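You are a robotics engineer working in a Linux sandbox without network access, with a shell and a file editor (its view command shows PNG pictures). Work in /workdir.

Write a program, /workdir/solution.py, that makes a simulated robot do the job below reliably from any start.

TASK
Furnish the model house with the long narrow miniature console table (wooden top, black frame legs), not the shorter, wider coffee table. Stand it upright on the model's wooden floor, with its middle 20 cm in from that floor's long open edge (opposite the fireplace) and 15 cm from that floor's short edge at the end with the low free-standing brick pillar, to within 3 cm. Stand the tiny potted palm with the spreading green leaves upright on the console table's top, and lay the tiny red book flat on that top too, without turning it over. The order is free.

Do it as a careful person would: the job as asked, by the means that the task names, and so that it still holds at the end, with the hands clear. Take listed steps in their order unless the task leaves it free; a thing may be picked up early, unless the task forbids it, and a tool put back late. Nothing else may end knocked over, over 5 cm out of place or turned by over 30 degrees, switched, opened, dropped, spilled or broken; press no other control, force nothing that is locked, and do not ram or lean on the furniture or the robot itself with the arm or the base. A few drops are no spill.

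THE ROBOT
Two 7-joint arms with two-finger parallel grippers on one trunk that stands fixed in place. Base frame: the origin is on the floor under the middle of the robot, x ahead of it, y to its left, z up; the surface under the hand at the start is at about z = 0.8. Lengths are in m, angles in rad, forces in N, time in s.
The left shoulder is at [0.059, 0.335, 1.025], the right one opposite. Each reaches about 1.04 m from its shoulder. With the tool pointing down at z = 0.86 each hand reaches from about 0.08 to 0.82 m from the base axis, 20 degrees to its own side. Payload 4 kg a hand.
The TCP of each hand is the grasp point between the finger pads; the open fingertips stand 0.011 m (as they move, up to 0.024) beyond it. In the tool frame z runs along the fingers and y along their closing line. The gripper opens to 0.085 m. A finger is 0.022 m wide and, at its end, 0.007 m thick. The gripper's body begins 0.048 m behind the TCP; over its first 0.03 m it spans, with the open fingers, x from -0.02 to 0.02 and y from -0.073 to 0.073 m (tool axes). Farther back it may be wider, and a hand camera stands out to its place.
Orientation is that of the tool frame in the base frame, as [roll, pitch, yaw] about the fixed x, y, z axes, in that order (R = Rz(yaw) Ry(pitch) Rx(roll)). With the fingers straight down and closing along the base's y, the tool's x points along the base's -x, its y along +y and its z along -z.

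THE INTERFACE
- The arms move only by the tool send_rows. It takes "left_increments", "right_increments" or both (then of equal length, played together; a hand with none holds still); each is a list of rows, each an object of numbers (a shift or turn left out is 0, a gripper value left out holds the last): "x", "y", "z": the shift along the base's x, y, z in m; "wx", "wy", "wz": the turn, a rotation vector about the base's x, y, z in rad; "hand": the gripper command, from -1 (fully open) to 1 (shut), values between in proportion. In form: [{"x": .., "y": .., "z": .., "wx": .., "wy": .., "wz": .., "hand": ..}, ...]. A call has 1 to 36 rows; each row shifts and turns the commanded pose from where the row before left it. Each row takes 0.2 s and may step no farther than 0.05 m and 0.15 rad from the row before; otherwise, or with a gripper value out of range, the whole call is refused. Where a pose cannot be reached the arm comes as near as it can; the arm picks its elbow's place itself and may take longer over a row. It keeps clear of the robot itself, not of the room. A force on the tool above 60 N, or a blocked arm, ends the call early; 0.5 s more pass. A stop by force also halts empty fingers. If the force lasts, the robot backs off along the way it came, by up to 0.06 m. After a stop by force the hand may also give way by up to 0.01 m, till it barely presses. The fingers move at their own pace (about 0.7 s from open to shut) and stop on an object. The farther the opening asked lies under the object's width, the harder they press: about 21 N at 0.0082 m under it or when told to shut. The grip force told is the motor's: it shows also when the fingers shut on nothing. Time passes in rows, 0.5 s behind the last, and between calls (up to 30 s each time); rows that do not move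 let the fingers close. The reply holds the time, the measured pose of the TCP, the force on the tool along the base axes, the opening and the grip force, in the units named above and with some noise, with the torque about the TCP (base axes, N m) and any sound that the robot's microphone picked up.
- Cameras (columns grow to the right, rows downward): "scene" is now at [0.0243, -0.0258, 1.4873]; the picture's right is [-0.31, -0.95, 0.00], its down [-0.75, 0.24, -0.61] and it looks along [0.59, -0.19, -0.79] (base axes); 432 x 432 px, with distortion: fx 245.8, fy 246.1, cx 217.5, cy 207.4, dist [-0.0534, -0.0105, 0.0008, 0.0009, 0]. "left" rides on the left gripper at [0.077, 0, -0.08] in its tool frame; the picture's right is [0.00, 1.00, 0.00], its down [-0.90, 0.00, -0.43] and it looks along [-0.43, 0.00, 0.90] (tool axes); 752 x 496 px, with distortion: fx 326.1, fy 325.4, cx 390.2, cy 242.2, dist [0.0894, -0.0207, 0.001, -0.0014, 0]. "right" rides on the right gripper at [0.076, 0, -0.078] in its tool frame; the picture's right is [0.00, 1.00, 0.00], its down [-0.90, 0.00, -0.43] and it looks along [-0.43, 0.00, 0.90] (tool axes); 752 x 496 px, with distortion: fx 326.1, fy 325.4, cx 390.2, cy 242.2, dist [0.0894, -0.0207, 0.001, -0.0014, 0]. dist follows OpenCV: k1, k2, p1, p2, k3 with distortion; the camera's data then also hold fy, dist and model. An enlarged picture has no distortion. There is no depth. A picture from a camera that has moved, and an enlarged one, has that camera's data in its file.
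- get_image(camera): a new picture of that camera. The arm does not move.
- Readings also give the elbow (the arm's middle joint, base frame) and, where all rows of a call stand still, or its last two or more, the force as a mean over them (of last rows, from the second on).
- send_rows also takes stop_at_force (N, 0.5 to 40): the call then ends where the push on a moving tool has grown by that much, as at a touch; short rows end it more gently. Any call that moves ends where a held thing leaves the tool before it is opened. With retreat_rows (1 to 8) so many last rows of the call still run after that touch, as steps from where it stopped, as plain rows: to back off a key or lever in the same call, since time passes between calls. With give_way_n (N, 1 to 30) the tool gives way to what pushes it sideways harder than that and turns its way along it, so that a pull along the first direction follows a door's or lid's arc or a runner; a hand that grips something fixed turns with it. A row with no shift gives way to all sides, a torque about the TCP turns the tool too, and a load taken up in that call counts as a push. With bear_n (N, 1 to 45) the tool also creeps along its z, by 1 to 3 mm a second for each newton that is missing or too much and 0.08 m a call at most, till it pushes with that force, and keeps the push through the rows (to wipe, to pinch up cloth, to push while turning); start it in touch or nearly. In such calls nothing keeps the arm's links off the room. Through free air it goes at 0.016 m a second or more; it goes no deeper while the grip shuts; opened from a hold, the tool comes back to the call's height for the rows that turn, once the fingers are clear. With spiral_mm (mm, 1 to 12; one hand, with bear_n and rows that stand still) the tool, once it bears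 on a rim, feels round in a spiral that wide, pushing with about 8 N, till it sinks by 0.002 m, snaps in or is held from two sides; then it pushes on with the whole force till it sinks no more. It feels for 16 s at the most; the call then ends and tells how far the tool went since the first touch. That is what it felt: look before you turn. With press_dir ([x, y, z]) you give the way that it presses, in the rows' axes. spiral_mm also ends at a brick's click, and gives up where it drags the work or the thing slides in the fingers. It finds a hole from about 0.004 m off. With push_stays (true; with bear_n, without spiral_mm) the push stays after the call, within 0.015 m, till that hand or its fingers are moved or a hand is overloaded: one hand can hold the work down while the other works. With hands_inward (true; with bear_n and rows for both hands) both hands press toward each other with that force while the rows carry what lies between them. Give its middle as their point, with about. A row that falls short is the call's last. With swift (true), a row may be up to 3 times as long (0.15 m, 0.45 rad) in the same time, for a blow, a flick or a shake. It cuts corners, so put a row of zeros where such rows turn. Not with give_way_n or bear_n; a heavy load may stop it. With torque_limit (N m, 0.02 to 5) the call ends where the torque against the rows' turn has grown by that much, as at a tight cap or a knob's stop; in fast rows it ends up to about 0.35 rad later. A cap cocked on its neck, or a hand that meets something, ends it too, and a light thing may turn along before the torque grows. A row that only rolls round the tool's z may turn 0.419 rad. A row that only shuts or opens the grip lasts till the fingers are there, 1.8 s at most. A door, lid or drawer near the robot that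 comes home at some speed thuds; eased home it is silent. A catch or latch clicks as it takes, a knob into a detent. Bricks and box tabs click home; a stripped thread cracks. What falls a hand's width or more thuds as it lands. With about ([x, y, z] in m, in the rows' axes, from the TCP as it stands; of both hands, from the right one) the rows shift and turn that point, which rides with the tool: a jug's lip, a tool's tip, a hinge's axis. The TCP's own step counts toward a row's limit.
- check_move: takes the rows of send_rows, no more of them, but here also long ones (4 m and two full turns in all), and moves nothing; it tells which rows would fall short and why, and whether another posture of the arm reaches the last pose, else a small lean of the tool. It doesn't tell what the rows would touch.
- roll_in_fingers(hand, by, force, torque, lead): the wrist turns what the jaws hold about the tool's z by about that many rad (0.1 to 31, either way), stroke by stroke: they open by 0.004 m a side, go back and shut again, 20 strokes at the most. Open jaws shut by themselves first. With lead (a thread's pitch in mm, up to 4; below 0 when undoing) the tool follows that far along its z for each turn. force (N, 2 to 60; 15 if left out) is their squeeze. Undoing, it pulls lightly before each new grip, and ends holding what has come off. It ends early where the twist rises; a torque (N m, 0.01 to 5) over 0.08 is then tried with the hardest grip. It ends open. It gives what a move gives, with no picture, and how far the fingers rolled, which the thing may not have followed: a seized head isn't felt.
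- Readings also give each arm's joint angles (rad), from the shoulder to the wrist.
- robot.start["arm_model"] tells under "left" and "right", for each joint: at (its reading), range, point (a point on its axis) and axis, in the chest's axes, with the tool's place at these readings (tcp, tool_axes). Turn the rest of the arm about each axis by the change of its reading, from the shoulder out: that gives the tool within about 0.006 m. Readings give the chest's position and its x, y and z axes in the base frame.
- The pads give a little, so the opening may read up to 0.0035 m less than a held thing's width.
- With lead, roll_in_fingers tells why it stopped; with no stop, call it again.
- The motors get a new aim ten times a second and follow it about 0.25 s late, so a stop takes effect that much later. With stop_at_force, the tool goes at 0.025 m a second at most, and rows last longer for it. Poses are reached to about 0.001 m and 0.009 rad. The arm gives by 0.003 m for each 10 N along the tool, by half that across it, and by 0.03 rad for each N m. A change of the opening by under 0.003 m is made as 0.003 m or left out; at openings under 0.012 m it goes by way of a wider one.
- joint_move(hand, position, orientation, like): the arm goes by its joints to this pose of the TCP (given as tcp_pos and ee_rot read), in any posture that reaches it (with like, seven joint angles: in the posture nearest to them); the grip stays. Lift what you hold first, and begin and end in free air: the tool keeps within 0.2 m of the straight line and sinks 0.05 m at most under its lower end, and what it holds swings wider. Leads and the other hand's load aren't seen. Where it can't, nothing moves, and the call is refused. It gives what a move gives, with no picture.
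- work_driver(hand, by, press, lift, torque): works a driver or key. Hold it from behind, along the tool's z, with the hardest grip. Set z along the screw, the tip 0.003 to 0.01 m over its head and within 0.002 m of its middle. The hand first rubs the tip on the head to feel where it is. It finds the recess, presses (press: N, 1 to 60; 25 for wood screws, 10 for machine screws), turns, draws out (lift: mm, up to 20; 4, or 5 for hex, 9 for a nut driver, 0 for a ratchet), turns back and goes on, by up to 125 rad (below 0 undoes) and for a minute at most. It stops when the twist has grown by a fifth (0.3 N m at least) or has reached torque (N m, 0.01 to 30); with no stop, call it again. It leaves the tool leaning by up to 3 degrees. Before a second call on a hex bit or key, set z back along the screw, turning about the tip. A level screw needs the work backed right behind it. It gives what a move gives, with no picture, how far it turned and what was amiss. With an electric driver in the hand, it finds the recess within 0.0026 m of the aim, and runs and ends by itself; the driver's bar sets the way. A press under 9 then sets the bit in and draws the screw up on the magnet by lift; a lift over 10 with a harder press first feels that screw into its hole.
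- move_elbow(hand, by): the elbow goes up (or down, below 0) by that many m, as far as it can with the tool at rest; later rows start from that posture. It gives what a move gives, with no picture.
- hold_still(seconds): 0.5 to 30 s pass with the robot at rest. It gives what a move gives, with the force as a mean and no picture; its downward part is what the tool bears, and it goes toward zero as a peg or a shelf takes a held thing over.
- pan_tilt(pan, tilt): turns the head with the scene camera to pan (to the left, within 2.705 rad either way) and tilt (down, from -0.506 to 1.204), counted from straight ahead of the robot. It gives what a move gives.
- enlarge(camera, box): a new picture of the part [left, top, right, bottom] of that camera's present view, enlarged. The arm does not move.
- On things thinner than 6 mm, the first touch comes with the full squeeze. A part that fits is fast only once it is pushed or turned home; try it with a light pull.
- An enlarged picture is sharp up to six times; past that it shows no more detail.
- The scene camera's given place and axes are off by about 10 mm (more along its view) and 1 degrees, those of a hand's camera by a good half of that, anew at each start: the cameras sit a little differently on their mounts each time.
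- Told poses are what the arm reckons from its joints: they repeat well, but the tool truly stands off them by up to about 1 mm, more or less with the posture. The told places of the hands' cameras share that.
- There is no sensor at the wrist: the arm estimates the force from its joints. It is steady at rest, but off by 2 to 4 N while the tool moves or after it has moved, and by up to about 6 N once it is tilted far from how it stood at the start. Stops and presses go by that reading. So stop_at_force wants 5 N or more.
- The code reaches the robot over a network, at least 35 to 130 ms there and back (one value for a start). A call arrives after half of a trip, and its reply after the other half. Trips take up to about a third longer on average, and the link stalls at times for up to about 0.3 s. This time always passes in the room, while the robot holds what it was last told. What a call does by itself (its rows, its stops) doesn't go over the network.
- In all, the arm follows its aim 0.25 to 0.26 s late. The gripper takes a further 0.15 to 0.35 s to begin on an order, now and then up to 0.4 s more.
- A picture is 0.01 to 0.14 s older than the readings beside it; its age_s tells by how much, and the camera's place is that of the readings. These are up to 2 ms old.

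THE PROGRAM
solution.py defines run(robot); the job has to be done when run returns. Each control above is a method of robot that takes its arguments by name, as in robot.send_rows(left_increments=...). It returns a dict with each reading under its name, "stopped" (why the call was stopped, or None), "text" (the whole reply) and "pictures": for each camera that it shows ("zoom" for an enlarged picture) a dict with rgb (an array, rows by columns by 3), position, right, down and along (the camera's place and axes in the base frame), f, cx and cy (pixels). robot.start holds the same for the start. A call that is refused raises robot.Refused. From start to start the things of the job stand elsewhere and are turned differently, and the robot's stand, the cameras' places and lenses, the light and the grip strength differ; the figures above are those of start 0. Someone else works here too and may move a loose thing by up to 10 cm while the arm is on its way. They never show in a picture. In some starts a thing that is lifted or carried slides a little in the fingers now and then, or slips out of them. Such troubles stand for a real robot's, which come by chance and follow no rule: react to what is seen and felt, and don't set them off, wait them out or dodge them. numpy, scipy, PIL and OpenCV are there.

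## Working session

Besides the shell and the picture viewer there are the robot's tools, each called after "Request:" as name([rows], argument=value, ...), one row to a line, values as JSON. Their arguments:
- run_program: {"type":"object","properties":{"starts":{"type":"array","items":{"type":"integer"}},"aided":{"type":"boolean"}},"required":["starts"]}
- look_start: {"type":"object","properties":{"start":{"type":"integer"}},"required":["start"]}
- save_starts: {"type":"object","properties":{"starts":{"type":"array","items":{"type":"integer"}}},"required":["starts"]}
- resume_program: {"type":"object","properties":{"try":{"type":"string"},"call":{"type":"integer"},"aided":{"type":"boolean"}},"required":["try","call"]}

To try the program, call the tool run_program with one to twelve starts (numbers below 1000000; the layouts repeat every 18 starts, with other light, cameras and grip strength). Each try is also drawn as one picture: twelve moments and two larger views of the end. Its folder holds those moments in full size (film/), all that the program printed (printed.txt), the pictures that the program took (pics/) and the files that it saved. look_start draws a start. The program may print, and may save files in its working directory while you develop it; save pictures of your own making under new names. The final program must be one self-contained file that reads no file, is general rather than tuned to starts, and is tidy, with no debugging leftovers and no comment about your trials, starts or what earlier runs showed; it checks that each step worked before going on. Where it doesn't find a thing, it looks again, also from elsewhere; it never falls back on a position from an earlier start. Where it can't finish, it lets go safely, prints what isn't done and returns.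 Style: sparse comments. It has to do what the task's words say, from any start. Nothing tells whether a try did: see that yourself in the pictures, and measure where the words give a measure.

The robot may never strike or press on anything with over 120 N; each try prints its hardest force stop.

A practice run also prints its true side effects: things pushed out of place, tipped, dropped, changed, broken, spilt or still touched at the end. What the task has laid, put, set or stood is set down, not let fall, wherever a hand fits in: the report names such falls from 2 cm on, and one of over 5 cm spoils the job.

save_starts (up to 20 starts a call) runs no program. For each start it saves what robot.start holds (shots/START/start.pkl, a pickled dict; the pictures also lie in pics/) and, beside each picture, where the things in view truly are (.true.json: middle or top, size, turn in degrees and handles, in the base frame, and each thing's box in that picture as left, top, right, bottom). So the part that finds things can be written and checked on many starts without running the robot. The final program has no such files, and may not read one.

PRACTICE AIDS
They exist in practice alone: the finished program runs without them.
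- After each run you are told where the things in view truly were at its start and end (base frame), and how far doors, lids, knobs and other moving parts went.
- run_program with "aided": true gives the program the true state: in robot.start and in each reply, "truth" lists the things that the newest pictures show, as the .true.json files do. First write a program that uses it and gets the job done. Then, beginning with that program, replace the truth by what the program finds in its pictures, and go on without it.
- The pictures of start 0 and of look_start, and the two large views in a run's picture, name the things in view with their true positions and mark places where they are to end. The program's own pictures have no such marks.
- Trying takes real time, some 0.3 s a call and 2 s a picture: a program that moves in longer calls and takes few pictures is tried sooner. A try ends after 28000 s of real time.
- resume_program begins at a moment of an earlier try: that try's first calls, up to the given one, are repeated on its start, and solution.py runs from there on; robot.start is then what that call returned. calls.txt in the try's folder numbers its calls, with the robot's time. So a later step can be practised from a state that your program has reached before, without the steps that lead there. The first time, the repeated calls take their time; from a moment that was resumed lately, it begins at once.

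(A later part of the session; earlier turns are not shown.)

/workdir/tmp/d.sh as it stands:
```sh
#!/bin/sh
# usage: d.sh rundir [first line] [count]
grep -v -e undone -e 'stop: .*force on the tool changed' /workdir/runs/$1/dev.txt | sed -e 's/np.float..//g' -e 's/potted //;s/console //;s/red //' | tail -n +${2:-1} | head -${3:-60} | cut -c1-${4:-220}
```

```bash
cd /workdir && sh tmp/d.sh 025_start106 4 40 180 | grep -v "scan 4 ('table'"
```

```text
#54 scan 4 (' palm!', [0.423, 0.0246, 0.8018], 115, 0, ([0.424, 0.025, 0.805], -143.0, 79))
#54 grasp palm [0.4223, 0.0245, 0.8268] [-1.3892, -0.0, 0.0] 0.021 0.031 left 1 rate -2.2
#57 offset -0.00018687166088543483
#59 touch False off -2.3
#62 picked palm [0.4222, 0.0244, 0.8262] [-1.389, -0.005, 0.0016] 0.02 18.2 ([0.424, 0.025, 0.806], -143.0, 79)
#62 place [0.4712, -0.0528, 0.8139] 1.2
#62 way 14 len 0.11 z [45, 40, 23, 23, 22]
#64 carried palm [0.4706, -0.052, 0.8462] [-2.19, -0.005, -0.0016] 0.02 18.7 ([0.472, -0.053, 0.826], 171.0, 79)
#65 touch True off 0.3
#85 scan 4 (' book', [0.4158, -0.1484, 0.8499], 0, 0, ([0.416, -0.149, 0.851], -90.0, 0)) (' palm!', [0.4717, -0.0532, 0.8118], 69, 0, ([0.472, -0.053, 0.818], 171.0, 79))
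#85 grasp palm [0.4764, -0.0406, 0.8372] [-1.9338, 0.79, 0.0] 0.021 0.031 left 0 rate 13.3
#88 offset 0.00013661375366824657
#90 touch True off -0.1
#93 picked palm [0.4763, -0.0404, 0.8375] [-1.931, 0.787, -0.0066] 0.0204 18.2 ([0.471, -0.053, 0.818], 172.0, 79)
#93 place [0.4712, -0.0528, 0.8139] 4.34
#93 way 24 len 0.04 z [33, 32, 32, 32, 32, 32, 32, 32]
#96 carried palm [0.4774, -0.0375, 0.8499] [1.201, -0.569, -0.0016] 0.02 17.7 ([0.473, -0.054, 0.834], 13.0, 9)
#97 touch True off -3.0
#117 scan 4 (' book', [0.4159, -0.1483, 0.85], 0, 0, ([0.416, -0.149, 0.851], -90.0, 0)) (' palm', [0.4738, -0.0543, 0.813], 175, 0, ([0.475, -0.055, 0.823], 12.0, 0))
#117 grasp palm [0.4738, -0.0543, 0.839] [-1.6624, -0.0, 0.0] 0.0202 0.0302 left 0 rate 13.9
#120 offset 0.00015641786933079382
#122 touch False off -1.3
#125 picked palm [0.4738, -0.0542, 0.8369] [-1.669, -0.0, -0.0016] 0.0196 17.2 ([0.474, -0.054, 0.823], 12.0, 0)
#125 place [0.4551, -0.1493, 0.8505] 4.73
#125 way 17 len 0.12 z [23, 23, 23, 23, 59, 59]
#127 carried palm [0.4547, -0.1495, 0.8822] [0.005, -0.0, 0.0036] 0.0196 17.1 ([0.454, -0.149, 0.868], 108.0, 0)
#128 touch True off -0.9
```

Request:
run_program(starts=[115,116,117,118,119,120,121,122,123,124], aided=true)

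```text
start 115: the program ran to its end; ended at 238 s after 142 calls; force stops 0; side effects: none; picture: runs/026_start115/film.png
truly, at the start (base frame, m): miniature console table middle [0.629, 0.084, 0.818], turned 92.0 degrees; model right room floor top [0.485, -0.05, 0.812], turned 90.0 degrees; miniature potted palm middle [0.536, 0.212, 0.811], turned -107.0 degrees; miniature console top top [0.629, 0.084, 0.837], turned 92.0 degrees; miniature book middle [0.591, 0.121, 0.802], turned 39.0 degrees; miniature grey sofa middle [0.506, -0.205, 0.832], turned 94.0 degrees; model house middle [0.5, -0.31, 1.006], turned 90.0 degrees; miniature floor lamp middle [0.545, 0.25, 0.841], turned 90.0 degrees; miniature log middle [0.363, -0.22, 0.844], turned 90.0 degrees; miniature armchair middle [0.47, 0.195, 0.818], turned 170.0 degrees; miniature log middle [0.363, -0.234, 0.835], turned 90.0 degrees; miniature log middle [0.363, -0.227, 0.834], turned 90.0 degrees; miniature log middle [0.36, -0.215, 0.834], turned 90.0 degrees; floor veneer strip middle [0.43, 0.275, 0.801], turned -180.0 degrees; miniature log middle [0.361, -0.24, 0.834], turned 90.0 degrees; floor veneer strip middle [0.43, 0.307, 0.801], turned -178.0 degrees
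truly, at the end (base frame, m): miniature console table middle [0.5, -0.101, 0.831], turned 90.0 degrees; model right room floor top [0.485, -0.05, 0.812], turned 90.0 degrees; miniature potted palm middle [0.504, -0.102, 0.86], turned -41.0 degrees; miniature console top top [0.5, -0.101, 0.849], turned 90.0 degrees; miniature book middle [0.47, -0.102, 0.851], turned 90.0 degrees; miniature armchair middle [0.475, 0.115, 0.818], turned -175.0 degrees; miniature armchair middle [0.47, 0.195, 0.818], turned 170.0 degrees; miniature rug middle [0.326, 0.138, 0.801], its own corners [[0.396, 0.083, 0.801], [0.397, 0.182, 0.801], [0.258, 0.19, 0.801], [0.257, 0.092, 0.801]], 100% lying open; miniature coffee table middle [0.59, 0.165, 0.81], turned 87.0 degrees; miniature grey sofa middle [0.506, -0.205, 0.832], turned 94.0 degrees; miniature floor lamp middle [0.545, 0.25, 0.841], turned 90.0 degrees; model house middle [0.5, -0.31, 1.006], turned 90.0 degrees; miniature vase middle [0.615, 0.22, 0.808], turned 90.0 degrees; floor veneer strip middle [0.43, 0.275, 0.801], turned -180.0 degrees; keep box lid middle [0.294, 0.3, 0.858], turned to -0.0 degrees (shut 0.0, open 105.0); miniature fruit bowl middle [0.615, 0.255, 0.804], turned 90.0 degrees
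truly, parts that move: keep box lid turns from 0 (shut) to 105 (open) degrees: -0 at the start, -0 to -0 on the way, -0 at the end; miniature lamp switch slides from 0 (shut) to 4 (open) mm: 0 at the start, 0 to 0 on the way, 0 at the end
Done.

start 116: the program ran to its end; ended at 308 s after 171 calls; force stops 0; side effects: none; picture: runs/026_start116/film.png
truly, at the start (base frame, m): miniature console table middle [0.571, 0.043, 0.818], turned 92.0 degrees; model right room floor top [0.435, -0.1, 0.812], turned 90.0 degrees; miniature potted palm middle [0.473, 0.243, 0.811], turned -49.0 degrees; miniature console top top [0.571, 0.043, 0.837], turned 92.0 degrees; miniature book middle [0.508, 0.338, 0.802], turned 52.0 degrees; resin armchair print middle [0.415, 0.361, 0.822], turned -180.0 degrees; soft dusting brush middle [0.525, 0.296, 0.805], turned 179.0 degrees; plywood floor panel middle [0.535, 0.44, 0.804], turned 91.0 degrees; resin footstool print middle [0.415, 0.436, 0.815], turned -180.0 degrees; steel drip tray middle [0.415, 0.396, 0.806], turned 90.0 degrees; grey paint pot lid middle [0.505, 0.55, 0.853], turned 90.0 degrees; miniature floor lamp middle [0.495, 0.2, 0.841], turned 90.0 degrees; curing box door middle [0.389, 0.596, 0.952], turned to 0.0 degrees (shut 0.0, open 115.0); white brick panel middle [0.655, 0.41, 0.805], turned 92.0 degrees; grey paint pot middle [0.505, 0.55, 0.828], turned 90.0 degrees; miniature log middle [0.659, 0.288, 0.807], turned 90.0 degrees
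truly, at the end (base frame, m): miniature console table middle [0.45, -0.147, 0.831], turned 90.0 degrees; model right room floor top [0.435, -0.1, 0.812], turned 90.0 degrees; miniature potted palm middle [0.455, -0.149, 0.86], turned -115.0 degrees; miniature console top top [0.45, -0.147, 0.849], turned 90.0 degrees; miniature book middle [0.415, -0.149, 0.851], turned 90.0 degrees; miniature armchair middle [0.425, 0.065, 0.818], turned -175.0 degrees; miniature armchair middle [0.42, 0.145, 0.818], turned 170.0 degrees; miniature rug middle [0.276, 0.088, 0.801], its own corners [[0.346, 0.034, 0.801], [0.346, 0.132, 0.801], [0.208, 0.14, 0.801], [0.207, 0.042, 0.801]], 100% lying open; miniature grey sofa middle [0.457, -0.255, 0.832], turned 94.0 degrees; miniature coffee table middle [0.54, 0.115, 0.81], turned 87.0 degrees; miniature floor lamp middle [0.495, 0.2, 0.841], turned 90.0 degrees; model house middle [0.45, -0.36, 1.006], turned 90.0 degrees; floor veneer strip middle [0.38, 0.225, 0.801], turned -180.0 degrees; miniature vase middle [0.565, 0.17, 0.808], turned 90.0 degrees; keep box lid middle [0.244, 0.25, 0.858], turned to -0.0 degrees (shut 0.0, open 105.0); miniature cushion middle [0.668, 0.042, 0.804], turned 102.0 degrees
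truly, parts that move: curing box door turns from 0 (shut) to 115 (open) degrees: 0 at the start, 0 to 0 on the way, 0 at the end; miniature lamp switch slides from 0 (shut) to 4 (open) mm: 0 at the start, 0 to 0 on the way, 0 at the end; keep box lid turns from 0 (shut) to 105 (open) degrees: -0 at the start, -0 to -0 on the way, -0 at the end
Setback: the potted palm is no longer where it was seen
Done.

start 117: the program ran to its end; ended at 279 s after 172 calls; force stops 0; side effects: none; picture: runs/026_start117/film.png
truly, at the start (base frame, m): miniature console table middle [0.56, 0.05, 0.818], turned 92.0 degrees; model right room floor top [0.435, -0.1, 0.812], turned 90.0 degrees; miniature potted palm middle [0.489, 0.254, 0.811], turned -70.0 degrees; miniature console top top [0.56, 0.05, 0.837], turned 92.0 degrees; miniature book middle [0.647, 0.19, 0.802], turned -86.0 degrees; miniature grey sofa middle [0.457, -0.255, 0.832], turned 94.0 degrees; miniature armchair middle [0.425, 0.065, 0.818], turned -175.0 degrees; resin armchair print middle [0.415, 0.361, 0.822], turned -180.0 degrees; miniature floor lamp middle [0.495, 0.2, 0.841], turned 90.0 degrees; soft dusting brush middle [0.525, 0.296, 0.805], turned 179.0 degrees; miniature log middle [0.313, -0.27, 0.844], turned 90.0 degrees; steel drip tray middle [0.415, 0.396, 0.806], turned 90.0 degrees; miniature log middle [0.312, -0.278, 0.847], turned 90.0 degrees; resin footstool print middle [0.415, 0.436, 0.815], turned -180.0 degrees; miniature log middle [0.311, -0.265, 0.834], turned 90.0 degrees; floor veneer strip middle [0.38, 0.257, 0.801], turned -178.0 degrees
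truly, at the end (base frame, m): miniature console table middle [0.453, -0.147, 0.831], turned 90.0 degrees; model right room floor top [0.435, -0.1, 0.812], turned 90.0 degrees; miniature potted palm middle [0.458, -0.15, 0.86], turned 6.0 degrees; miniature console top top [0.453, -0.147, 0.849], turned 90.0 degrees; miniature book middle [0.419, -0.146, 0.851], turned -91.0 degrees; miniature armchair middle [0.425, 0.065, 0.818], turned -175.0 degrees; miniature armchair middle [0.42, 0.145, 0.818], turned 170.0 degrees; miniature rug middle [0.276, 0.088, 0.801], its own corners [[0.346, 0.034, 0.801], [0.346, 0.132, 0.801], [0.208, 0.14, 0.801], [0.207, 0.042, 0.801]], 100% lying open; miniature coffee table middle [0.54, 0.112, 0.81], turned 88.0 degrees; miniature grey sofa middle [0.457, -0.255, 0.832], turned 94.0 degrees; miniature floor lamp middle [0.495, 0.2, 0.841], turned 90.0 degrees; floor veneer strip middle [0.38, 0.225, 0.801], turned -180.0 degrees; model house middle [0.45, -0.36, 1.006], turned 90.0 degrees; miniature vase middle [0.565, 0.17, 0.808], turned 90.0 degrees; keep box lid middle [0.244, 0.25, 0.858], turned to -0.0 degrees (shut 0.0, open 105.0); floor veneer strip middle [0.38, 0.257, 0.801], turned -178.0 degrees
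truly, parts that move: curing box door turns from 0 (shut) to 115 (open) degrees: 0 at the start, 0 to 0 on the way, 0 at the end; keep box lid turns from 0 (shut) to 105 (open) degrees: -0 at the start, -0 to -0 on the way, -0 at the end; miniature lamp switch slides from 0 (shut) to 4 (open) mm: 0 at the start, 0 to 0 on the way, 0 at the end
Setback: the console table is no longer where it was seen
Done.

start 118: the program ran to its end; ended at 330 s after 206 calls; force stops 0; side effects: none; picture: runs/026_start118/film.png
truly, at the start (base frame, m): miniature console table middle [0.581, 0.063, 0.818], turned 92.0 degrees; model right room floor top [0.485, -0.1, 0.812], turned 90.0 degrees; miniature potted palm middle [0.641, 0.248, 0.811], turned 46.0 degrees; miniature console top top [0.581, 0.063, 0.837], turned 92.0 degrees; miniature book middle [0.588, 0.253, 0.802], turned -72.0 degrees; miniature box tree middle [0.353, -0.263, 0.928], turned 90.0 degrees; keep box lid middle [0.294, 0.25, 0.858], turned to -0.0 degrees (shut 0.0, open 105.0); floor veneer strip middle [0.43, 0.225, 0.801], turned -180.0 degrees; floor veneer strip middle [0.43, 0.257, 0.801], turned -178.0 degrees; wooden keep box middle [0.29, 0.25, 0.827], turned 90.0 degrees; miniature armchair middle [0.47, 0.145, 0.818], turned 170.0 degrees; miniature log middle [0.363, -0.27, 0.844], turned 90.0 degrees; miniature floor lamp middle [0.545, 0.2, 0.841], turned 90.0 degrees; miniature grey sofa middle [0.507, -0.255, 0.832], turned 94.0 degrees; resin armchair print middle [0.465, 0.361, 0.822], turned -180.0 degrees; model house middle [0.5, -0.36, 1.006], turned 90.0 degrees
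truly, at the end (base frame, m): miniature console table middle [0.5, -0.155, 0.831], turned 90.0 degrees; model right room floor top [0.485, -0.1, 0.812], turned 90.0 degrees; miniature potted palm middle [0.509, -0.154, 0.86], turned 108.0 degrees; miniature console top top [0.5, -0.155, 0.849], turned 90.0 degrees; miniature book middle [0.476, -0.156, 0.851], turned -90.0 degrees; miniature armchair middle [0.475, 0.065, 0.818], turned -175.0 degrees; miniature coffee table middle [0.59, 0.115, 0.81], turned 87.0 degrees; miniature armchair middle [0.47, 0.145, 0.818], turned 170.0 degrees; miniature grey sofa middle [0.507, -0.255, 0.832], turned 94.0 degrees; miniature rug middle [0.326, 0.088, 0.801], its own corners [[0.396, 0.034, 0.801], [0.396, 0.132, 0.801], [0.258, 0.14, 0.801], [0.257, 0.042, 0.801]], 100% lying open; miniature floor lamp middle [0.545, 0.2, 0.841], turned 90.0 degrees; miniature vase middle [0.615, 0.17, 0.808], turned 90.0 degrees; miniature cushion middle [0.718, 0.042, 0.804], turned 102.0 degrees; model house middle [0.5, -0.36, 1.006], turned 90.0 degrees; floor veneer strip middle [0.43, 0.225, 0.801], turned -180.0 degrees; miniature fruit bowl middle [0.615, 0.205, 0.804], turned 90.0 degrees
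truly, parts that move: keep box lid turns from 0 (shut) to 105 (open) degrees: -0 at the start, -0 to -0 on the way, -0 at the end; miniature lamp switch slides from 0 (shut) to 4 (open) mm: 0 at the start, 0 to 0 on the way, 0 at the end; curing box door turns from 0 (shut) to 115 (open) degrees: 0 at the start, 0 to 0 on the way, 0 at the end
Setback: the console table slipped out
Setback: no room to set the console table down
Done.

start 119: the program ran to its end; ended at 289 s after 170 calls; force stops 0; side effects: none; picture: runs/026_start119/film.png
truly, at the start (base frame, m): miniature console table middle [0.529, 0.032, 0.818], turned 92.0 degrees; model right room floor top [0.435, -0.1, 0.812], turned 90.0 degrees; miniature potted palm middle [0.617, 0.134, 0.811], turned -120.0 degrees; miniature console top top [0.529, 0.032, 0.837], turned 92.0 degrees; miniature book middle [0.449, 0.225, 0.802], turned 119.0 degrees; resin armchair print middle [0.415, 0.361, 0.822], turned -180.0 degrees; miniature floor lamp middle [0.495, 0.2, 0.841], turned 90.0 degrees; soft dusting brush middle [0.525, 0.296, 0.805], turned 179.0 degrees; floor veneer strip middle [0.38, 0.257, 0.801], turned -178.0 degrees; steel drip tray middle [0.415, 0.396, 0.806], turned 90.0 degrees; floor veneer strip middle [0.38, 0.225, 0.801], turned -180.0 degrees; resin footstool print middle [0.415, 0.436, 0.815], turned -180.0 degrees; miniature armchair middle [0.42, 0.145, 0.818], turned 170.0 degrees; keep box lid middle [0.244, 0.25, 0.858], turned to -0.0 degrees (shut 0.0, open 105.0); miniature fruit bowl middle [0.565, 0.205, 0.804], turned 90.0 degrees; miniature grey sofa middle [0.456, -0.255, 0.832], turned 94.0 degrees
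truly, at the end (base frame, m): miniature console table middle [0.451, -0.15, 0.831], turned 90.0 degrees; model right room floor top [0.435, -0.1, 0.812], turned 90.0 degrees; miniature potted palm middle [0.441, -0.151, 0.86], turned -74.0 degrees; miniature console top top [0.451, -0.15, 0.849], turned 90.0 degrees; miniature book middle [0.417, -0.15, 0.851], turned 91.0 degrees; miniature armchair middle [0.425, 0.065, 0.818], turned -175.0 degrees; miniature armchair middle [0.42, 0.145, 0.818], turned 170.0 degrees; miniature rug middle [0.276, 0.088, 0.801], its own corners [[0.346, 0.033, 0.801], [0.347, 0.132, 0.801], [0.208, 0.14, 0.801], [0.207, 0.042, 0.801]], 100% lying open; miniature grey sofa middle [0.456, -0.255, 0.832], turned 94.0 degrees; miniature coffee table middle [0.54, 0.115, 0.81], turned 87.0 degrees; miniature floor lamp middle [0.495, 0.2, 0.841], turned 90.0 degrees; model house middle [0.45, -0.36, 1.006], turned 90.0 degrees; floor veneer strip middle [0.38, 0.225, 0.801], turned -180.0 degrees; miniature vase middle [0.565, 0.17, 0.808], turned 90.0 degrees; keep box lid middle [0.244, 0.25, 0.858], turned to -0.0 degrees (shut 0.0, open 105.0); miniature cushion middle [0.668, 0.042, 0.804], turned 102.0 degrees
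truly, parts that move: keep box lid turns from 0 (shut) to 105 (open) degrees: -0 at the start, -0 to -0 on the way, -0 at the end; miniature lamp switch slides from 0 (shut) to 4 (open) mm: 0 at the start, 0 to 0 on the way, 0 at the end
Setback: the fingers missed the potted palm
Done.

start 120: the program ran to its end; ended at 981 s after 601 calls; force stops 0; side effects: none; picture: runs/026_start120/film.png
truly, at the start (base frame, m): miniature console table middle [0.557, 0.085, 0.818], turned 92.0 degrees; model right room floor top [0.435, -0.05, 0.812], turned 90.0 degrees; miniature potted palm middle [0.706, 0.18, 0.811], turned -168.0 degrees; miniature console top top [0.557, 0.085, 0.837], turned 92.0 degrees; miniature book middle [0.394, 0.253, 0.802], turned -104.0 degrees; miniature floor lamp middle [0.495, 0.25, 0.841], turned 90.0 degrees; miniature armchair middle [0.42, 0.195, 0.818], turned 170.0 degrees; miniature coffee table middle [0.54, 0.165, 0.81], turned 87.0 degrees; miniature vase middle [0.565, 0.22, 0.808], turned 90.0 degrees; miniature fruit bowl middle [0.565, 0.255, 0.804], turned 90.0 degrees; miniature grey sofa middle [0.456, -0.205, 0.832], turned 94.0 degrees; soft dusting brush middle [0.525, 0.346, 0.805], turned 179.0 degrees; floor veneer strip middle [0.38, 0.275, 0.801], turned -180.0 degrees; floor veneer strip middle [0.38, 0.307, 0.801], turned -178.0 degrees; miniature armchair middle [0.425, 0.115, 0.818], turned -175.0 degrees; miniature book middle [0.614, 0.237, 0.802], turned 100.0 degrees
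truly, at the end (base frame, m): miniature console table middle [0.45, -0.098, 0.831], turned -89.0 degrees; model right room floor top [0.435, -0.05, 0.812], turned 90.0 degrees; miniature potted palm middle [0.47, -0.003, 0.823], turned 18.0 degrees; miniature console top top [0.45, -0.098, 0.849], turned -89.0 degrees; miniature book middle [0.416, -0.099, 0.851], turned -89.0 degrees; miniature armchair middle [0.425, 0.115, 0.818], turned -175.0 degrees; miniature coffee table middle [0.54, 0.165, 0.81], turned 87.0 degrees; miniature grey sofa middle [0.456, -0.205, 0.832], turned 94.0 degrees; miniature armchair middle [0.42, 0.195, 0.818], turned 170.0 degrees; miniature cushion middle [0.668, 0.092, 0.804], turned 102.0 degrees; miniature rug middle [0.276, 0.138, 0.801], its own corners [[0.346, 0.083, 0.801], [0.347, 0.182, 0.801], [0.208, 0.19, 0.801], [0.207, 0.092, 0.801]], 100% lying open; miniature vase middle [0.565, 0.22, 0.808], turned 90.0 degrees; miniature floor lamp middle [0.495, 0.25, 0.841], turned 90.0 degrees; miniature cushion middle [0.696, 0.126, 0.804], turned 58.0 degrees; miniature cushion middle [0.662, 0.184, 0.804], turned 125.0 degrees; miniature fruit bowl middle [0.565, 0.255, 0.804], turned 90.0 degrees
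truly, parts that move: miniature lamp switch slides from 0 (shut) to 4 (open) mm: 0 at the start, 0 to 0 on the way, 0 at the end; keep box lid turns from 0 (shut) to 105 (open) degrees: -0 at the start, -0 to -0 on the way, -0 at the end
Setback: the console table is no longer where it was seen
Setback: the console table was not found
Setback: the console table is no longer where it was seen
Setback: the fingers missed the red book
Setback: the fingers missed the red book
Setback: the red book slipped out
Setback: the potted palm slipped out
Setback: the potted palm slipped out
CRASH lution.py", line 993, in look
    reply = self.robot.enlarge(camera="left", box=[round(k) for k in (u - half, v - tall, u + half, v + tall)])
  File "solution.py", line 1323, in f
    if n[0] > 600: raise SystemError('too long')
                   ^^^^^^^^^^^^^^^^^^^^^^^^^^^^^
SystemError: too long

start 121: the program ran to its end; ended at 573 s after 387 calls; force stops 0; side effects: none; picture: runs/026_start121/film.png
truly, at the start (base frame, m): miniature console table middle [0.588, 0.039, 0.818], turned 92.0 degrees; model right room floor top [0.485, -0.1, 0.812], turned 90.0 degrees; miniature potted palm middle [0.7, 0.093, 0.811], turned 161.0 degrees; miniature console top top [0.588, 0.039, 0.837], turned 92.0 degrees; miniature book middle [0.585, 0.22, 0.802], turned 97.0 degrees; miniature box tree middle [0.353, -0.263, 0.928], turned 90.0 degrees; keep box lid middle [0.294, 0.25, 0.858], turned to -0.0 degrees (shut 0.0, open 105.0); miniature armchair middle [0.47, 0.145, 0.818], turned 170.0 degrees; miniature floor lamp middle [0.545, 0.2, 0.841], turned 90.0 degrees; floor veneer strip middle [0.43, 0.225, 0.801], turned -180.0 degrees; miniature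 grey sofa middle [0.507, -0.255, 0.832], turned 94.0 degrees; floor veneer strip middle [0.43, 0.257, 0.801], turned -178.0 degrees; model house middle [0.5, -0.36, 1.006], turned 90.0 degrees; miniature armchair middle [0.475, 0.065, 0.818], turned -175.0 degrees; wooden keep box middle [0.29, 0.25, 0.827], turned 90.0 degrees; miniature rug middle [0.326, 0.088, 0.801], its own corners [[0.396, 0.034, 0.801], [0.396, 0.132, 0.801], [0.258, 0.14, 0.801], [0.257, 0.042, 0.801]], 100% lying open
truly, at the end (base frame, m): miniature console table middle [0.493, -0.147, 0.831], turned 90.0 degrees; model right room floor top [0.485, -0.1, 0.812], turned 90.0 degrees; miniature potted palm middle [0.499, -0.147, 0.86], turned 122.0 degrees; miniature console top top [0.493, -0.147, 0.849], turned 90.0 degrees; miniature book middle [0.468, -0.147, 0.851], turned 90.0 degrees; miniature armchair middle [0.475, 0.065, 0.818], turned -175.0 degrees; miniature coffee table middle [0.59, 0.114, 0.81], turned 87.0 degrees; miniature armchair middle [0.47, 0.145, 0.818], turned 170.0 degrees; miniature grey sofa middle [0.507, -0.255, 0.832], turned 94.0 degrees; miniature rug middle [0.326, 0.088, 0.801], its own corners [[0.396, 0.034, 0.801], [0.396, 0.132, 0.801], [0.258, 0.14, 0.801], [0.257, 0.042, 0.801]], 100% lying open; miniature floor lamp middle [0.545, 0.2, 0.841], turned 90.0 degrees; miniature vase middle [0.615, 0.17, 0.808], turned 90.0 degrees; miniature cushion middle [0.718, 0.042, 0.804], turned 102.0 degrees; model house middle [0.5, -0.36, 1.006], turned 90.0 degrees; floor veneer strip middle [0.43, 0.225, 0.801], turned -180.0 degrees; miniature fruit bowl middle [0.615, 0.205, 0.804], turned 90.0 degrees
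truly, parts that move: keep box lid turns from 0 (shut) to 105 (open) degrees: -0 at the start, -0 to -0 on the way, -0 at the end; miniature lamp switch slides from 0 (shut) to 4 (open) mm: 0 at the start, 0 to 0 on the way, 0 at the end; curing box door turns from 0 (shut) to 115 (open) degrees: 0 at the start, 0 to 0 on the way, 0 at the end
Setback: the console table is no longer where it was seen
Setback: the console table was not found
Done.

start 122: the program ran to its end; ended at 499 s after 341 calls; force stops 0; side effects: console tipped; miniature console table was let fall 5 cm into its place; picture: runs/026_start122/film.png
truly, at the start (base frame, m): miniature console table middle [0.595, -0.02, 0.818], turned 92.0 degrees; model right room floor top [0.485, -0.15, 0.812], turned 90.0 degrees; miniature potted palm middle [0.699, 0.128, 0.811], turned 124.0 degrees; miniature console top top [0.595, -0.02, 0.837], turned 92.0 degrees; miniature book middle [0.557, 0.019, 0.802], turned -38.0 degrees; miniature grey sofa middle [0.506, -0.305, 0.832], turned 94.0 degrees; keep box lid middle [0.294, 0.2, 0.858], turned to -0.0 degrees (shut 0.0, open 105.0); miniature log middle [0.363, -0.32, 0.844], turned 90.0 degrees; model house middle [0.5, -0.41, 1.006], turned 90.0 degrees; miniature log middle [0.361, -0.328, 0.847], turned 90.0 degrees; miniature log middle [0.36, -0.315, 0.834], turned 90.0 degrees; miniature log middle [0.36, -0.335, 0.844], turned 90.0 degrees; miniature log middle [0.363, -0.327, 0.834], turned 90.0 degrees; miniature log middle [0.363, -0.334, 0.835], turned 90.0 degrees; floor veneer strip middle [0.43, 0.175, 0.801], turned -180.0 degrees; floor veneer strip middle [0.43, 0.207, 0.801], turned -178.0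 degrees
truly, at the end (base frame, m): 
truly, parts that move: keep box lid turns from 0 (shut) to 105 (open) degrees: -0 at the start, -0 to -0 on the way, -0 at the end; miniature lamp switch slides from 0 (shut) to 4 (open) mm: 0 at the start, 0 to 0 on the way, 0 at the end; curing box door turns from 0 (shut) to 115 (open) degrees: 0 at the start, 0 to 0 on the way, 0 at the end
Setback: the console table is no longer where it was seen
Setback: the console table slipped out
Setback: the console table slipped out
Setback: the console table is no longer where it was seen
Setback: the console table is no longer where it was seen
Setback: the console table is no longer where it was seen
Setback: the console table is no longer where it was seen
Setback: the console table is no longer where it was seen
Setback: the console table is no longer where it was seen
Setback: the console table is no longer where it was seen
Setback: the console table slipped out
Setback: the console table slipped out
Not done: console table, red book, potted palm

start 123: the program ran to its end; ended at 734 s after 453 calls; force stops 0; side effects: none; picture: runs/026_start123/film.png
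truly, at the start (base frame, m): miniature console table middle [0.56, 0.013, 0.818], turned 92.0 degrees; model right room floor top [0.435, -0.15, 0.812], turned 90.0 degrees; miniature potted palm middle [0.638, 0.135, 0.811], turned 30.0 degrees; miniature console top top [0.56, 0.013, 0.837], turned 92.0 degrees; miniature book middle [0.609, 0.187, 0.802], turned -150.0 degrees; miniature box tree middle [0.303, -0.313, 0.928], turned 90.0 degrees; miniature floor lamp middle [0.495, 0.15, 0.841], turned 90.0 degrees; soft dusting brush middle [0.525, 0.246, 0.805], turned 179.0 degrees; resin armchair print middle [0.415, 0.311, 0.822], turned -180.0 degrees; miniature grey sofa middle [0.457, -0.305, 0.832], turned 94.0 degrees; miniature fruit bowl middle [0.565, 0.155, 0.804], turned 90.0 degrees; miniature log middle [0.313, -0.32, 0.844], turned 90.0 degrees; floor veneer strip middle [0.38, 0.207, 0.801], turned -178.0 degrees; miniature log middle [0.312, -0.328, 0.847], turned 90.0 degrees; floor veneer strip middle [0.38, 0.175, 0.801], turned -180.0 degrees; steel drip tray middle [0.415, 0.346, 0.806], turned 90.0 degrees
truly, at the end (base frame, m): miniature console table middle [0.449, -0.198, 0.831], turned -90.0 degrees; model right room floor top [0.435, -0.15, 0.812], turned 90.0 degrees; miniature potted palm middle [0.455, -0.198, 0.86], turned 14.0 degrees; miniature console top top [0.449, -0.198, 0.849], turned -90.0 degrees; miniature book middle [0.413, -0.199, 0.851], turned -90.0 degrees; miniature armchair middle [0.425, 0.015, 0.818], turned -175.0 degrees; miniature rug middle [0.276, 0.038, 0.801], its own corners [[0.346, -0.016, 0.801], [0.346, 0.082, 0.801], [0.208, 0.09, 0.801], [0.207, -0.008, 0.801]], 100% lying open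; miniature armchair middle [0.42, 0.095, 0.818], turned 170.0 degrees; miniature grey sofa middle [0.457, -0.305, 0.832], turned 94.0 degrees; miniature coffee table middle [0.54, 0.064, 0.81], turned 86.0 degrees; miniature floor lamp middle [0.495, 0.15, 0.841], turned 90.0 degrees; model house middle [0.45, -0.41, 1.006], turned 90.0 degrees; floor veneer strip middle [0.38, 0.175, 0.801], turned -180.0 degrees; miniature vase middle [0.565, 0.12, 0.808], turned 90.0 degrees; keep box lid middle [0.244, 0.2, 0.858], turned to -0.0 degrees (shut 0.0, open 105.0); floor veneer strip middle [0.38, 0.207, 0.801], turned -178.0 degrees
truly, parts that move: miniature lamp switch slides from 0 (shut) to 4 (open) mm: 0 at the start, 0 to 0 on the way, 0 at the end; keep box lid turns from 0 (shut) to 105 (open) degrees: -0 at the start, -0 to -0 on the way, -0 at the end
Setback: the console table is no longer where it was seen
Setback: the console table slipped out
Setback: the console table is no longer where it was seen
Setback: the console table is no longer where it was seen
Setback: the console table is no longer where it was seen
Setback: the console table slipped out
Setback: the red book slipped out
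Done.

start 124: the program ran to its end; ended at 249 s after 142 calls; force stops 0; side effects: none; picture: runs/026_start124/film.png
truly, at the start (base frame, m): miniature console table middle [0.541, 0.248, 0.818], turned 92.0 degrees; model right room floor top [0.435, -0.1, 0.812], turned 90.0 degrees; miniature potted palm middle [0.619, 0.059, 0.811], turned 58.0 degrees; miniature console top top [0.541, 0.248, 0.837], turned 92.0 degrees; miniature book middle [0.617, 0.023, 0.802], turned -91.0 degrees; miniature floor lamp middle [0.495, 0.2, 0.841], turned 90.0 degrees; soft dusting brush middle [0.525, 0.296, 0.805], turned 179.0 degrees; miniature grey sofa middle [0.456, -0.255, 0.832], turned 94.0 degrees; resin armchair print middle [0.415, 0.361, 0.822], turned -180.0 degrees; floor veneer strip middle [0.38, 0.257, 0.801], turned -178.0 degrees; miniature armchair middle [0.42, 0.145, 0.818], turned 170.0 degrees; miniature fruit bowl middle [0.565, 0.205, 0.804], turned 90.0 degrees; floor veneer strip middle [0.38, 0.225, 0.801], turned -180.0 degrees; miniature vase middle [0.565, 0.17, 0.808], turned 90.0 degrees; miniature armchair middle [0.425, 0.065, 0.818], turned -175.0 degrees; miniature coffee table middle [0.54, 0.115, 0.81], turned 87.0 degrees
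truly, at the end (base frame, m): miniature console table middle [0.452, -0.149, 0.831], turned 90.0 degrees; model right room floor top [0.435, -0.1, 0.812], turned 90.0 degrees; miniature potted palm middle [0.458, -0.149, 0.86], turned 123.0 degrees; miniature console top top [0.452, -0.149, 0.849], turned 90.0 degrees; miniature book middle [0.417, -0.148, 0.851], turned 89.0 degrees; miniature armchair middle [0.425, 0.065, 0.818], turned -175.0 degrees; miniature armchair middle [0.42, 0.145, 0.818], turned 170.0 degrees; miniature coffee table middle [0.54, 0.115, 0.81], turned 87.0 degrees; miniature rug middle [0.276, 0.088, 0.801], its own corners [[0.346, 0.033, 0.801], [0.347, 0.132, 0.801], [0.208, 0.14, 0.801], [0.207, 0.042, 0.801]], 100% lying open; miniature grey sofa middle [0.456, -0.255, 0.832], turned 94.0 degrees; miniature floor lamp middle [0.495, 0.2, 0.841], turned 90.0 degrees; miniature vase middle [0.565, 0.17, 0.808], turned 90.0 degrees; miniature cushion middle [0.668, 0.042, 0.804], turned 102.0 degrees; floor veneer strip middle [0.38, 0.225, 0.801], turned -180.0 degrees; model house middle [0.45, -0.36, 1.006], turned 90.0 degrees; miniature fruit bowl middle [0.565, 0.205, 0.804], turned 90.0 degrees
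truly, parts that move: miniature lamp switch slides from 0 (shut) to 4 (open) mm: 0 at the start, 0 to 0 on the way, 0 at the end; keep box lid turns from 0 (shut) to 105 (open) degrees: -0 at the start, -0 to -0 on the way, -0 at the end
Done.
```

```bash
cd /workdir && sh tmp/d.sh 026_start122 4 70 190 | grep -v -e "scan 4$" -e " way " | sed -e "s/(' book.*//" -e "s/(' palm.*//"
```

```text
#57 scan 4 ('table', [0.5952, -0.0197, 0.8], 2, 0, ([0.595, -0.02, 0.818], 92.0, 0)) 
#57 grasp table [0.5952, -0.0197, 0.845] [0.0359, -0.0, 0.0] 0.023 0.033 left 0 rate 12.8
#60 offset None
#60 SETBACK in take the table is no longer where it was seen
#78 scan 4 ('table', [0.5855, 0.05, 0.8006], 10, 0, ([0.586, 0.048, 0.818], 99.0, 0)) 
#86 scan 4 ('table', [0.5855, 0.0499, 0.8002], 9, 0, ([0.586, 0.048, 0.818], 99.0, 0)) 
#86 grasp table [0.5435, 0.0431, 0.8476] [0.1605, 0.45, 0.0] 0.023 0.033 left 0 rate 11.5
#89 offset -0.0019999999999999983
#92 picked table [0.5431, 0.0407, 0.8476] [0.163, 0.45, 0.0006] 0.024 20.5 ([0.586, 0.048, 0.819], 100.0, 0)
#92 place [0.4989, -0.199, 0.813] 4.69
#93    stop: stopped in row 5 (left hand): the held thing left the tool; the commanded p [0.5442, 0.0323, 0.8834] 0.02 0.0
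#113 scan 4 ('table', [0.5879, 0.0497, 0.8007], 10, 0, ([0.588, 0.048, 0.818], 100.0, 0)) 
#113 grasp table [0.546, 0.0426, 0.8481] [0.1695, 0.45, -0.0] 0.023 0.033 left 0 rate 10.3
#116 offset -0.0019999999999999983
#119 picked table [0.5463, 0.0409, 0.8484] [0.169, 0.45, -0.0016] 0.024 20.8 ([0.588, 0.048, 0.819], 100.0, 0)
#119 place [0.4989, -0.199, 0.813] 4.69
#120    stop: stopped in row 5 (left hand): the held thing left the tool; the commanded p [0.5447, 0.0282, 0.8874] 0.0192 0.1
#140 scan 4 ('table', [0.5819, 0.0354, 0.8005], 20, 0, ([0.582, 0.034, 0.818], 110.0, 0)) 
#140 grasp table [0.5498, 0.0237, 0.8469] [0.3501, -0.15, 0.0] 0.023 0.033 left 0 rate 13.1
#143 offset None
#143 SETBACK in take the table is no longer where it was seen
#161 scan 4 ('table', [0.5818, 0.0353, 0.8006], 20, 0, ([0.582, 0.034, 0.818], 110.0, 0)) 
#161 grasp table [0.5498, 0.0235, 0.847] [0.3531, -0.15, -0.0] 0.023 0.033 left 0 rate 13.2
#164 offset None
#164 SETBACK in take the table is no longer where it was seen
#182 scan 4 ('table', [0.5817, 0.0352, 0.8003], 20, 0, ([0.582, 0.034, 0.818], 110.0, 0)) 
#182 grasp table [0.5479, 0.0228, 0.8453] [0.3531, -0.0, 0.0] 0.023 0.033 left 0 rate 11.5
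#185 offset None
#185 SETBACK in take the table is no longer where it was seen
#203 scan 4 ('table', [0.5819, 0.0353, 0.8002], 20, 0, ([0.582, 0.034, 0.818], 110.0, 0)) 
#203 grasp table [0.5481, 0.0228, 0.8452] [0.3531, -0.0, 0.0] 0.023 0.033 left 0 rate 12.2
#206 offset None
#206 SETBACK in take the table is no longer where it was seen
#224 scan 4 ('table', [0.5817, 0.0353, 0.8004], 20, 0, ([0.582, 0.034, 0.818], 110.0, 0)) 
#224 grasp table [0.5479, 0.0229, 0.8454] [0.3501, -0.0, 0.0] 0.023 0.033 left 0 rate 12.4
#227 offset None
#227 SETBACK in take the table is no longer where it was seen
#245 scan 4 ('table', [0.5819, 0.0354, 0.8007], 20, 0, ([0.582, 0.034, 0.818], 110.0, 0)) 
#245 grasp table [0.5481, 0.023, 0.8457] [0.3501, -0.0, 0.0] 0.023 0.033 left 0 rate 11.4
#248 offset None
#248 SETBACK in take the table is no longer where it was seen
#266 scan 4 ('table', [0.5819, 0.0353, 0.8004], 20, 0, ([0.582, 0.034, 0.818], 110.0, 0)) 
#266 grasp table [0.5498, 0.0235, 0.8468] [0.3531, -0.15, -0.0] 0.023 0.033 left 0 rate 13.4
#269 offset None
#269 SETBACK in take the table is no longer where it was seen
#287 scan 4 ('table', [0.5818, 0.0352, 0.8], 20, 0, ([0.582, 0.034, 0.818], 110.0, 0)) 
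#287 grasp table [0.548, 0.0229, 0.845] [0.3501, -0.0, 0.0] 0.023 0.033 left 0 rate 12.5
#290 offset -0.0009999999999999974
#293 picked table [0.5477, 0.0224, 0.8449] [0.348, -0.002, -0.0046] 0.0235 20.5 ([0.582, 0.035, 0.819], 110.0, 0)
#293 place [0.4989, -0.199, 0.813] -0.02
#294    stop: stopped in row 16 (left hand): the held thing left the tool; the commanded  [0.5495, -0.0926, 0.9145] 0.02 0.0
#314 scan 4 ('table!', [0.5442, -0.0075, 0.8014], 27, 180, ([0.544, -0.007, 0.818], -64.0, 180)) 
#322 scan 4 ('table!', [0.5442, -0.0052, 0.8018], 26, 180, ([0.544, -0.007, 0.818], -64.0, 180)) 
#322 grasp table [0.598, 0.0212, 0.8451] [-1.1128, -0.0062, 0.0023] 0.002 0.017 left 2 rate 12.0
#325 offset 0.0
#328 picked table [0.5982, 0.0211, 0.8452] [-1.114, -0.007, -0.0016] 0.0024 36.1 ([0.544, -0.007, 0.819], -64.0, 180)
```

```bash
cd /workdir && for d in runs/01[6-8]* runs/02[2-6]*; do grep -B3 "left the tool" $d/dev.txt | grep -e picked -e "left the tool" | sed -e 's/np.float..//g' -e 's/stop: stopped in//; s/(left hand): the held thing left the tool; the commanded p\?//' -e 's/picked \(console\|red\|potted\)//; s/ (\[.*//' | tr '\n' ' ' | sed "s/\(#[0-9]*  [tbp]\)/\n${d#runs/} \1/g"; done | cut -c1-170; echo; grep -c picked runs/026*/dev.txt | tr '\n' ' '
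```

```text
016_start101 #123  book [0.4615, 0.2288, 0.8244] [-1.096, 0.002, -0.0016] 0.0158 17.7 #124     row 25  [0.356, 0.0403, 0.8354] 0.0092 0.1 
016_start102 #123  book [0.3847, 0.2419, 0.8243] [-0.232, -0.0, 0.0036] 0.0115 20.1 #124     row 29  [0.4167, -0.0385, 0.8516] 0.0064 0.1 
016_start106 #127  palm [0.619, 0.059, 0.8255] [-1.068, -0.002, -0.0016] 0.0196 22.2 #128     row 21  [0.5098, -0.0308, 0.8483] 0.0136 0.1 
016_start106 #309  palm [0.44, -0.1477, 0.8692] [0.223, 0.302, 0.0016] 0.0244 37.6 #310     row 6  [0.4318, -0.1492, 0.888] 0.0128 0.1 
018_start109 #63  table [0.6253, 0.0468, 0.8444] [0.039, -0.005, 0.0006] 0.0235 20.8 #64     row 8  [0.5644, 0.0066, 0.8748] 0.0191 0.2 
018_start109 #161  book [0.53, 0.1638, 0.8257] [-1.925, 0.101, 0.0016] 0.0115 16.4 #163     row 8  [0.4622, -0.1071, 0.8827] 0.0067 0.0 
018_start111 #63  table [0.6106, 0.0284, 0.8457] [0.047, 0.002, 0.0016] 0.024 19.4 #64     row 8  [0.5539, -0.0076, 0.8747] 0.0189 0.0 
018_start111 #130  book [0.6011, 0.0636, 0.8244] [-0.977, -0.009, -0.0016] 0.0116 15.9 #131     row 22  [0.5203, -0.0515, 0.8467] 0.0081 0.2 
022_start108 #60  table [0.6649, 0.0622, 0.8469] [-1.451, 0.2, 0.0016] 0.0024 32.3 #61     row 10  [0.6659, -0.0027, 0.8788] 0.0 31.4 
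022_start108 #95  table [0.68, 0.0305, 0.8471] [-1.591, -0.014, 0.0006] 0.0024 33.4 #96     row 22  [0.5209, -0.1291, 0.8719] 0.0 31.0 
023_start109 #93  book [0.5284, -0.0348, 0.8341] [-1.942, 1.079, 0.0036] 0.0115 17.3 #94     row 35  [0.5267, -0.0514, 0.8745] 0.0124 0.9 
026_start118 #63  table [0.5818, 0.0632, 0.8452] [0.033, -0.0, 0.0016] 0.0237 16.9 #64     row 13  [0.5291, -0.0587, 0.8746] 0.0195 0.0 
026_start120 #388  book [0.3761, 0.2287, 0.8244] [-0.234, 0.0, 0.0036] 0.0115 7.7 #389     row 6  [0.3642, 0.2036, 0.8347] 0.0077 0.1 
026_start120 #449  palm [0.7064, 0.18, 0.8242] [-1.419, 0.002, 0.0006] 0.0199 22.0 #450     row 30  [0.5215, 0.0461, 0.846] 0.0133 0.2 
026_start120 #511  palm [0.4764, 0.0096, 0.8374] [-1.897, 0.794, 0.0016] 0.0203 21.3 #512     row 36  [0.4717, 0.0152, 0.8667] 0.014 0.1 
026_start122 #92  table [0.5431, 0.0407, 0.8476] [0.163, 0.45, 0.0006] 0.024 20.5 #93     row 5  [0.5442, 0.0323, 0.8834] 0.02 0.0 
026_start122 #119  table [0.5463, 0.0409, 0.8484] [0.169, 0.45, -0.0016] 0.024 20.8 #120     row 5  [0.5447, 0.0282, 0.8874] 0.0192 0.1 
026_start122 #293  table [0.5477, 0.0224, 0.8449] [0.348, -0.002, -0.0046] 0.0235 20.5 #294     row 16  [0.5495, -0.0926, 0.9145] 0.02 0.0 
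026_start122 #328  table [0.5982, 0.0211, 0.8452] [-1.114, -0.007, -0.0016] 0.0024 36.1 #329     row 6  [0.6021, 0.0067, 0.8894] 0.0 32.9 
026_start123 #167  table [0.4613, -0.1216, 0.848] [-1.928, 0.944, 0.0004] 0.0024 21.3 #169     row 29  [0.5136, -0.0752, 0.8875] 0.0 21.7 
026_start123 #288  table [0.4422, -0.1036, 0.8506] [-2.173, 0.934, -0.0086] 0.0024 21.1 #289     row 10  [0.4481, -0.0243, 0.8848] 0.0 21.0 
026_start123 #376  book [0.606, 0.1922, 0.8247] [-1.039, -0.003, 0.0036] 0.0116 17.4 #378     row 11  [0.4086, -0.18, 0.8827] 0.008 0.0 

runs/026_start115/dev.txt:3 runs/026_start116/dev.txt:3 runs/026_start117/dev.txt:3 runs/026_start118/dev.txt:5 runs/026_start119/dev.txt:3 runs/026_start120/dev.txt:9 runs/026_start121/dev.txt:5 runs/026_start122/dev.txt:4 runs/026_start123/dev.txt:9 runs/026_start124/dev.txt:3 
```

```bash
cd /workdir && ls runs/026_start122/pics | sed -n '1,4p'; ls runs/026_start122/pics | grep -e '^14[0-4]' -e '^29[01]' -e '^089'; grep -h -B1 -A0 "offset None" runs/026_start12[013]/dev.txt | grep -v '^--' | cut -c1-110
```

```text
000_left.json
000_left.png
000_right.json
000_right.png
140_zoom.json
140_zoom.png
291_zoom.json
291_zoom.png
#57 grasp console table [0.5572, 0.0844, 0.8454] [0.0329, -0.0, 0.0] 0.023 0.033 left 0 rate 13.0
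#60 offset None
#274 grasp console table [0.4856, -0.0633, 0.8578] [-0.383, -0.0, 0.0] 0.023 0.033 left 0 rate 14.1
#277 offset None
#57 grasp console table [0.5875, 0.039, 0.8438] [0.0359, -0.0, 0.0] 0.023 0.033 left 0 rate 14.0
#60 offset None
#57 grasp console table [0.5597, 0.0147, 0.8442] [0.028, -0.0, 0.0] 0.023 0.029 left 0 rate 11.5
#60 offset None
#219 grasp console table [0.4431, -0.104, 0.8496] [-2.2053, 0.9204, -0.0105] 0.002 0.017 left 0 rate 11.6
#222 offset None
#240 grasp console table [0.4437, -0.1044, 0.8496] [-2.209, 0.8986, 0.0003] 0.002 0.017 left 0 rate 11.7
#243 offset None
#261 grasp console table [0.4452, -0.1046, 0.8495] [-2.2107, 0.913, -0.0041] 0.002 0.017 left 0 rate 11.7
#264 offset None
```

```bash
cd /workdir && ls runs/026_start122/pics | grep png | tr '\n' ' ' | sed 's/_zoom.png//g'; echo;  ls runs/026_start123/pics | grep png | tr '\n' ' ' | sed 's/_zoom.png//g'; echo; ls runs/026_start120/pics | grep png | tr '\n' ' ' | sed 's/_zoom.png//g'
```

```text
000_left.png 000_right.png 000_scene.png 007 010 012 014 017 019 022 024 026 028 031 033 035 038 040 042 044 047 049 052 054 056 058 061 063 065 067 071 076 079 081 083 086 088 090 092 095 097 099 101 105 109 117 119 121 124 126 128 130 133 136 140 148 150 152 154 157 159 161 163 167 171 173 175 178 180 182 184 186 190 194 197 199 201 203 205 207 209 213 217 219 222 224 226 228 230 232 236 240 242 244 246 249 251 253 255 258 263 265 267 269 271 273 275 277 281 285 287 289 291 294 296 298 300 303 308 310 312 314 316 318 320 322 326 329 336 338 340 343 345 347 349 351 353 355 357 359 363 366 373 375 377 379 
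000_left.png 000_right.png 000_scene.png 007 009 012 014 016 019 021 023 026 028 030 032 035 037 039 041 044 046 048 051 053 055 057 060 062 064 066 070 075 078 080 082 085 087 089 091 094 096 098 100 103 105 107 109 111 114 116 118 120 123 125 127 129 131 133 136 138 140 142 145 147 149 151 155 158 161 169 171 173 175 177 179 182 184 187 191 200 202 205 207 209 211 213 215 219 222 226 233 236 238 240 242 244 246 248 252 256 258 260 262 264 266 269 271 274 279 281 283 285 287 289 291 293 297 301 303 305 307 309 311 313 315 319 322 330 332 334 336 338 340 342 344 348 351 354 362 364 366 368 370 372 374 376 379 382 385 392 394 396 398 400 402 404 406 410 415 424 426 428 430 432 434 436 438 441 446 448 456 458 460 462 464 466 468 470 473 479 482 489 491 493 495 
000_left.png 000_right.png 000_scene.png 007 010 012 014 017 019 022 024 026 028 031 033 035 038 040 042 045 047 049 052 054 056 058 061 063 065 067 071 076 079 081 083 086 088 090 092 095 097 099 101 105 109 113 122 124 126 128 130 133 135 137 139 141 144 146 148 151 153 155 157 159 162 164 166 168 170 172 174 176 179 181 183 185 187 190 192 194 196 198 200 202 205 207 209 211 213 216 218 220 222 224 226 228 231 233 235 237 239 241 244 246 248 250 252 254 256 259 261 263 265 267 269 271 273 276 278 280 282 284 286 288 290 293 295 297 299 301 303 305 307 311 315 317 319 321 323 325 327 329 333 336 338 346 348 350 352 354 356 358 360 364 376 378 380 382 384 386 388 390 394 405 407 409 412 414 416 418 420 423 429 436 438 440 442 444 446 448 450 454 459 461 469 471 473 475 477 479 481 483 486 493 500 502 504 506 508 510 512 515 518 524 526 534 536 538 540 542 544 546 548 551 558 565 567 569 571 573 575 577 579 583 590 592 599 601 603 605 607 610 612 614 617 623 626 634 636 638 640 642 644 646 648 651 
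```

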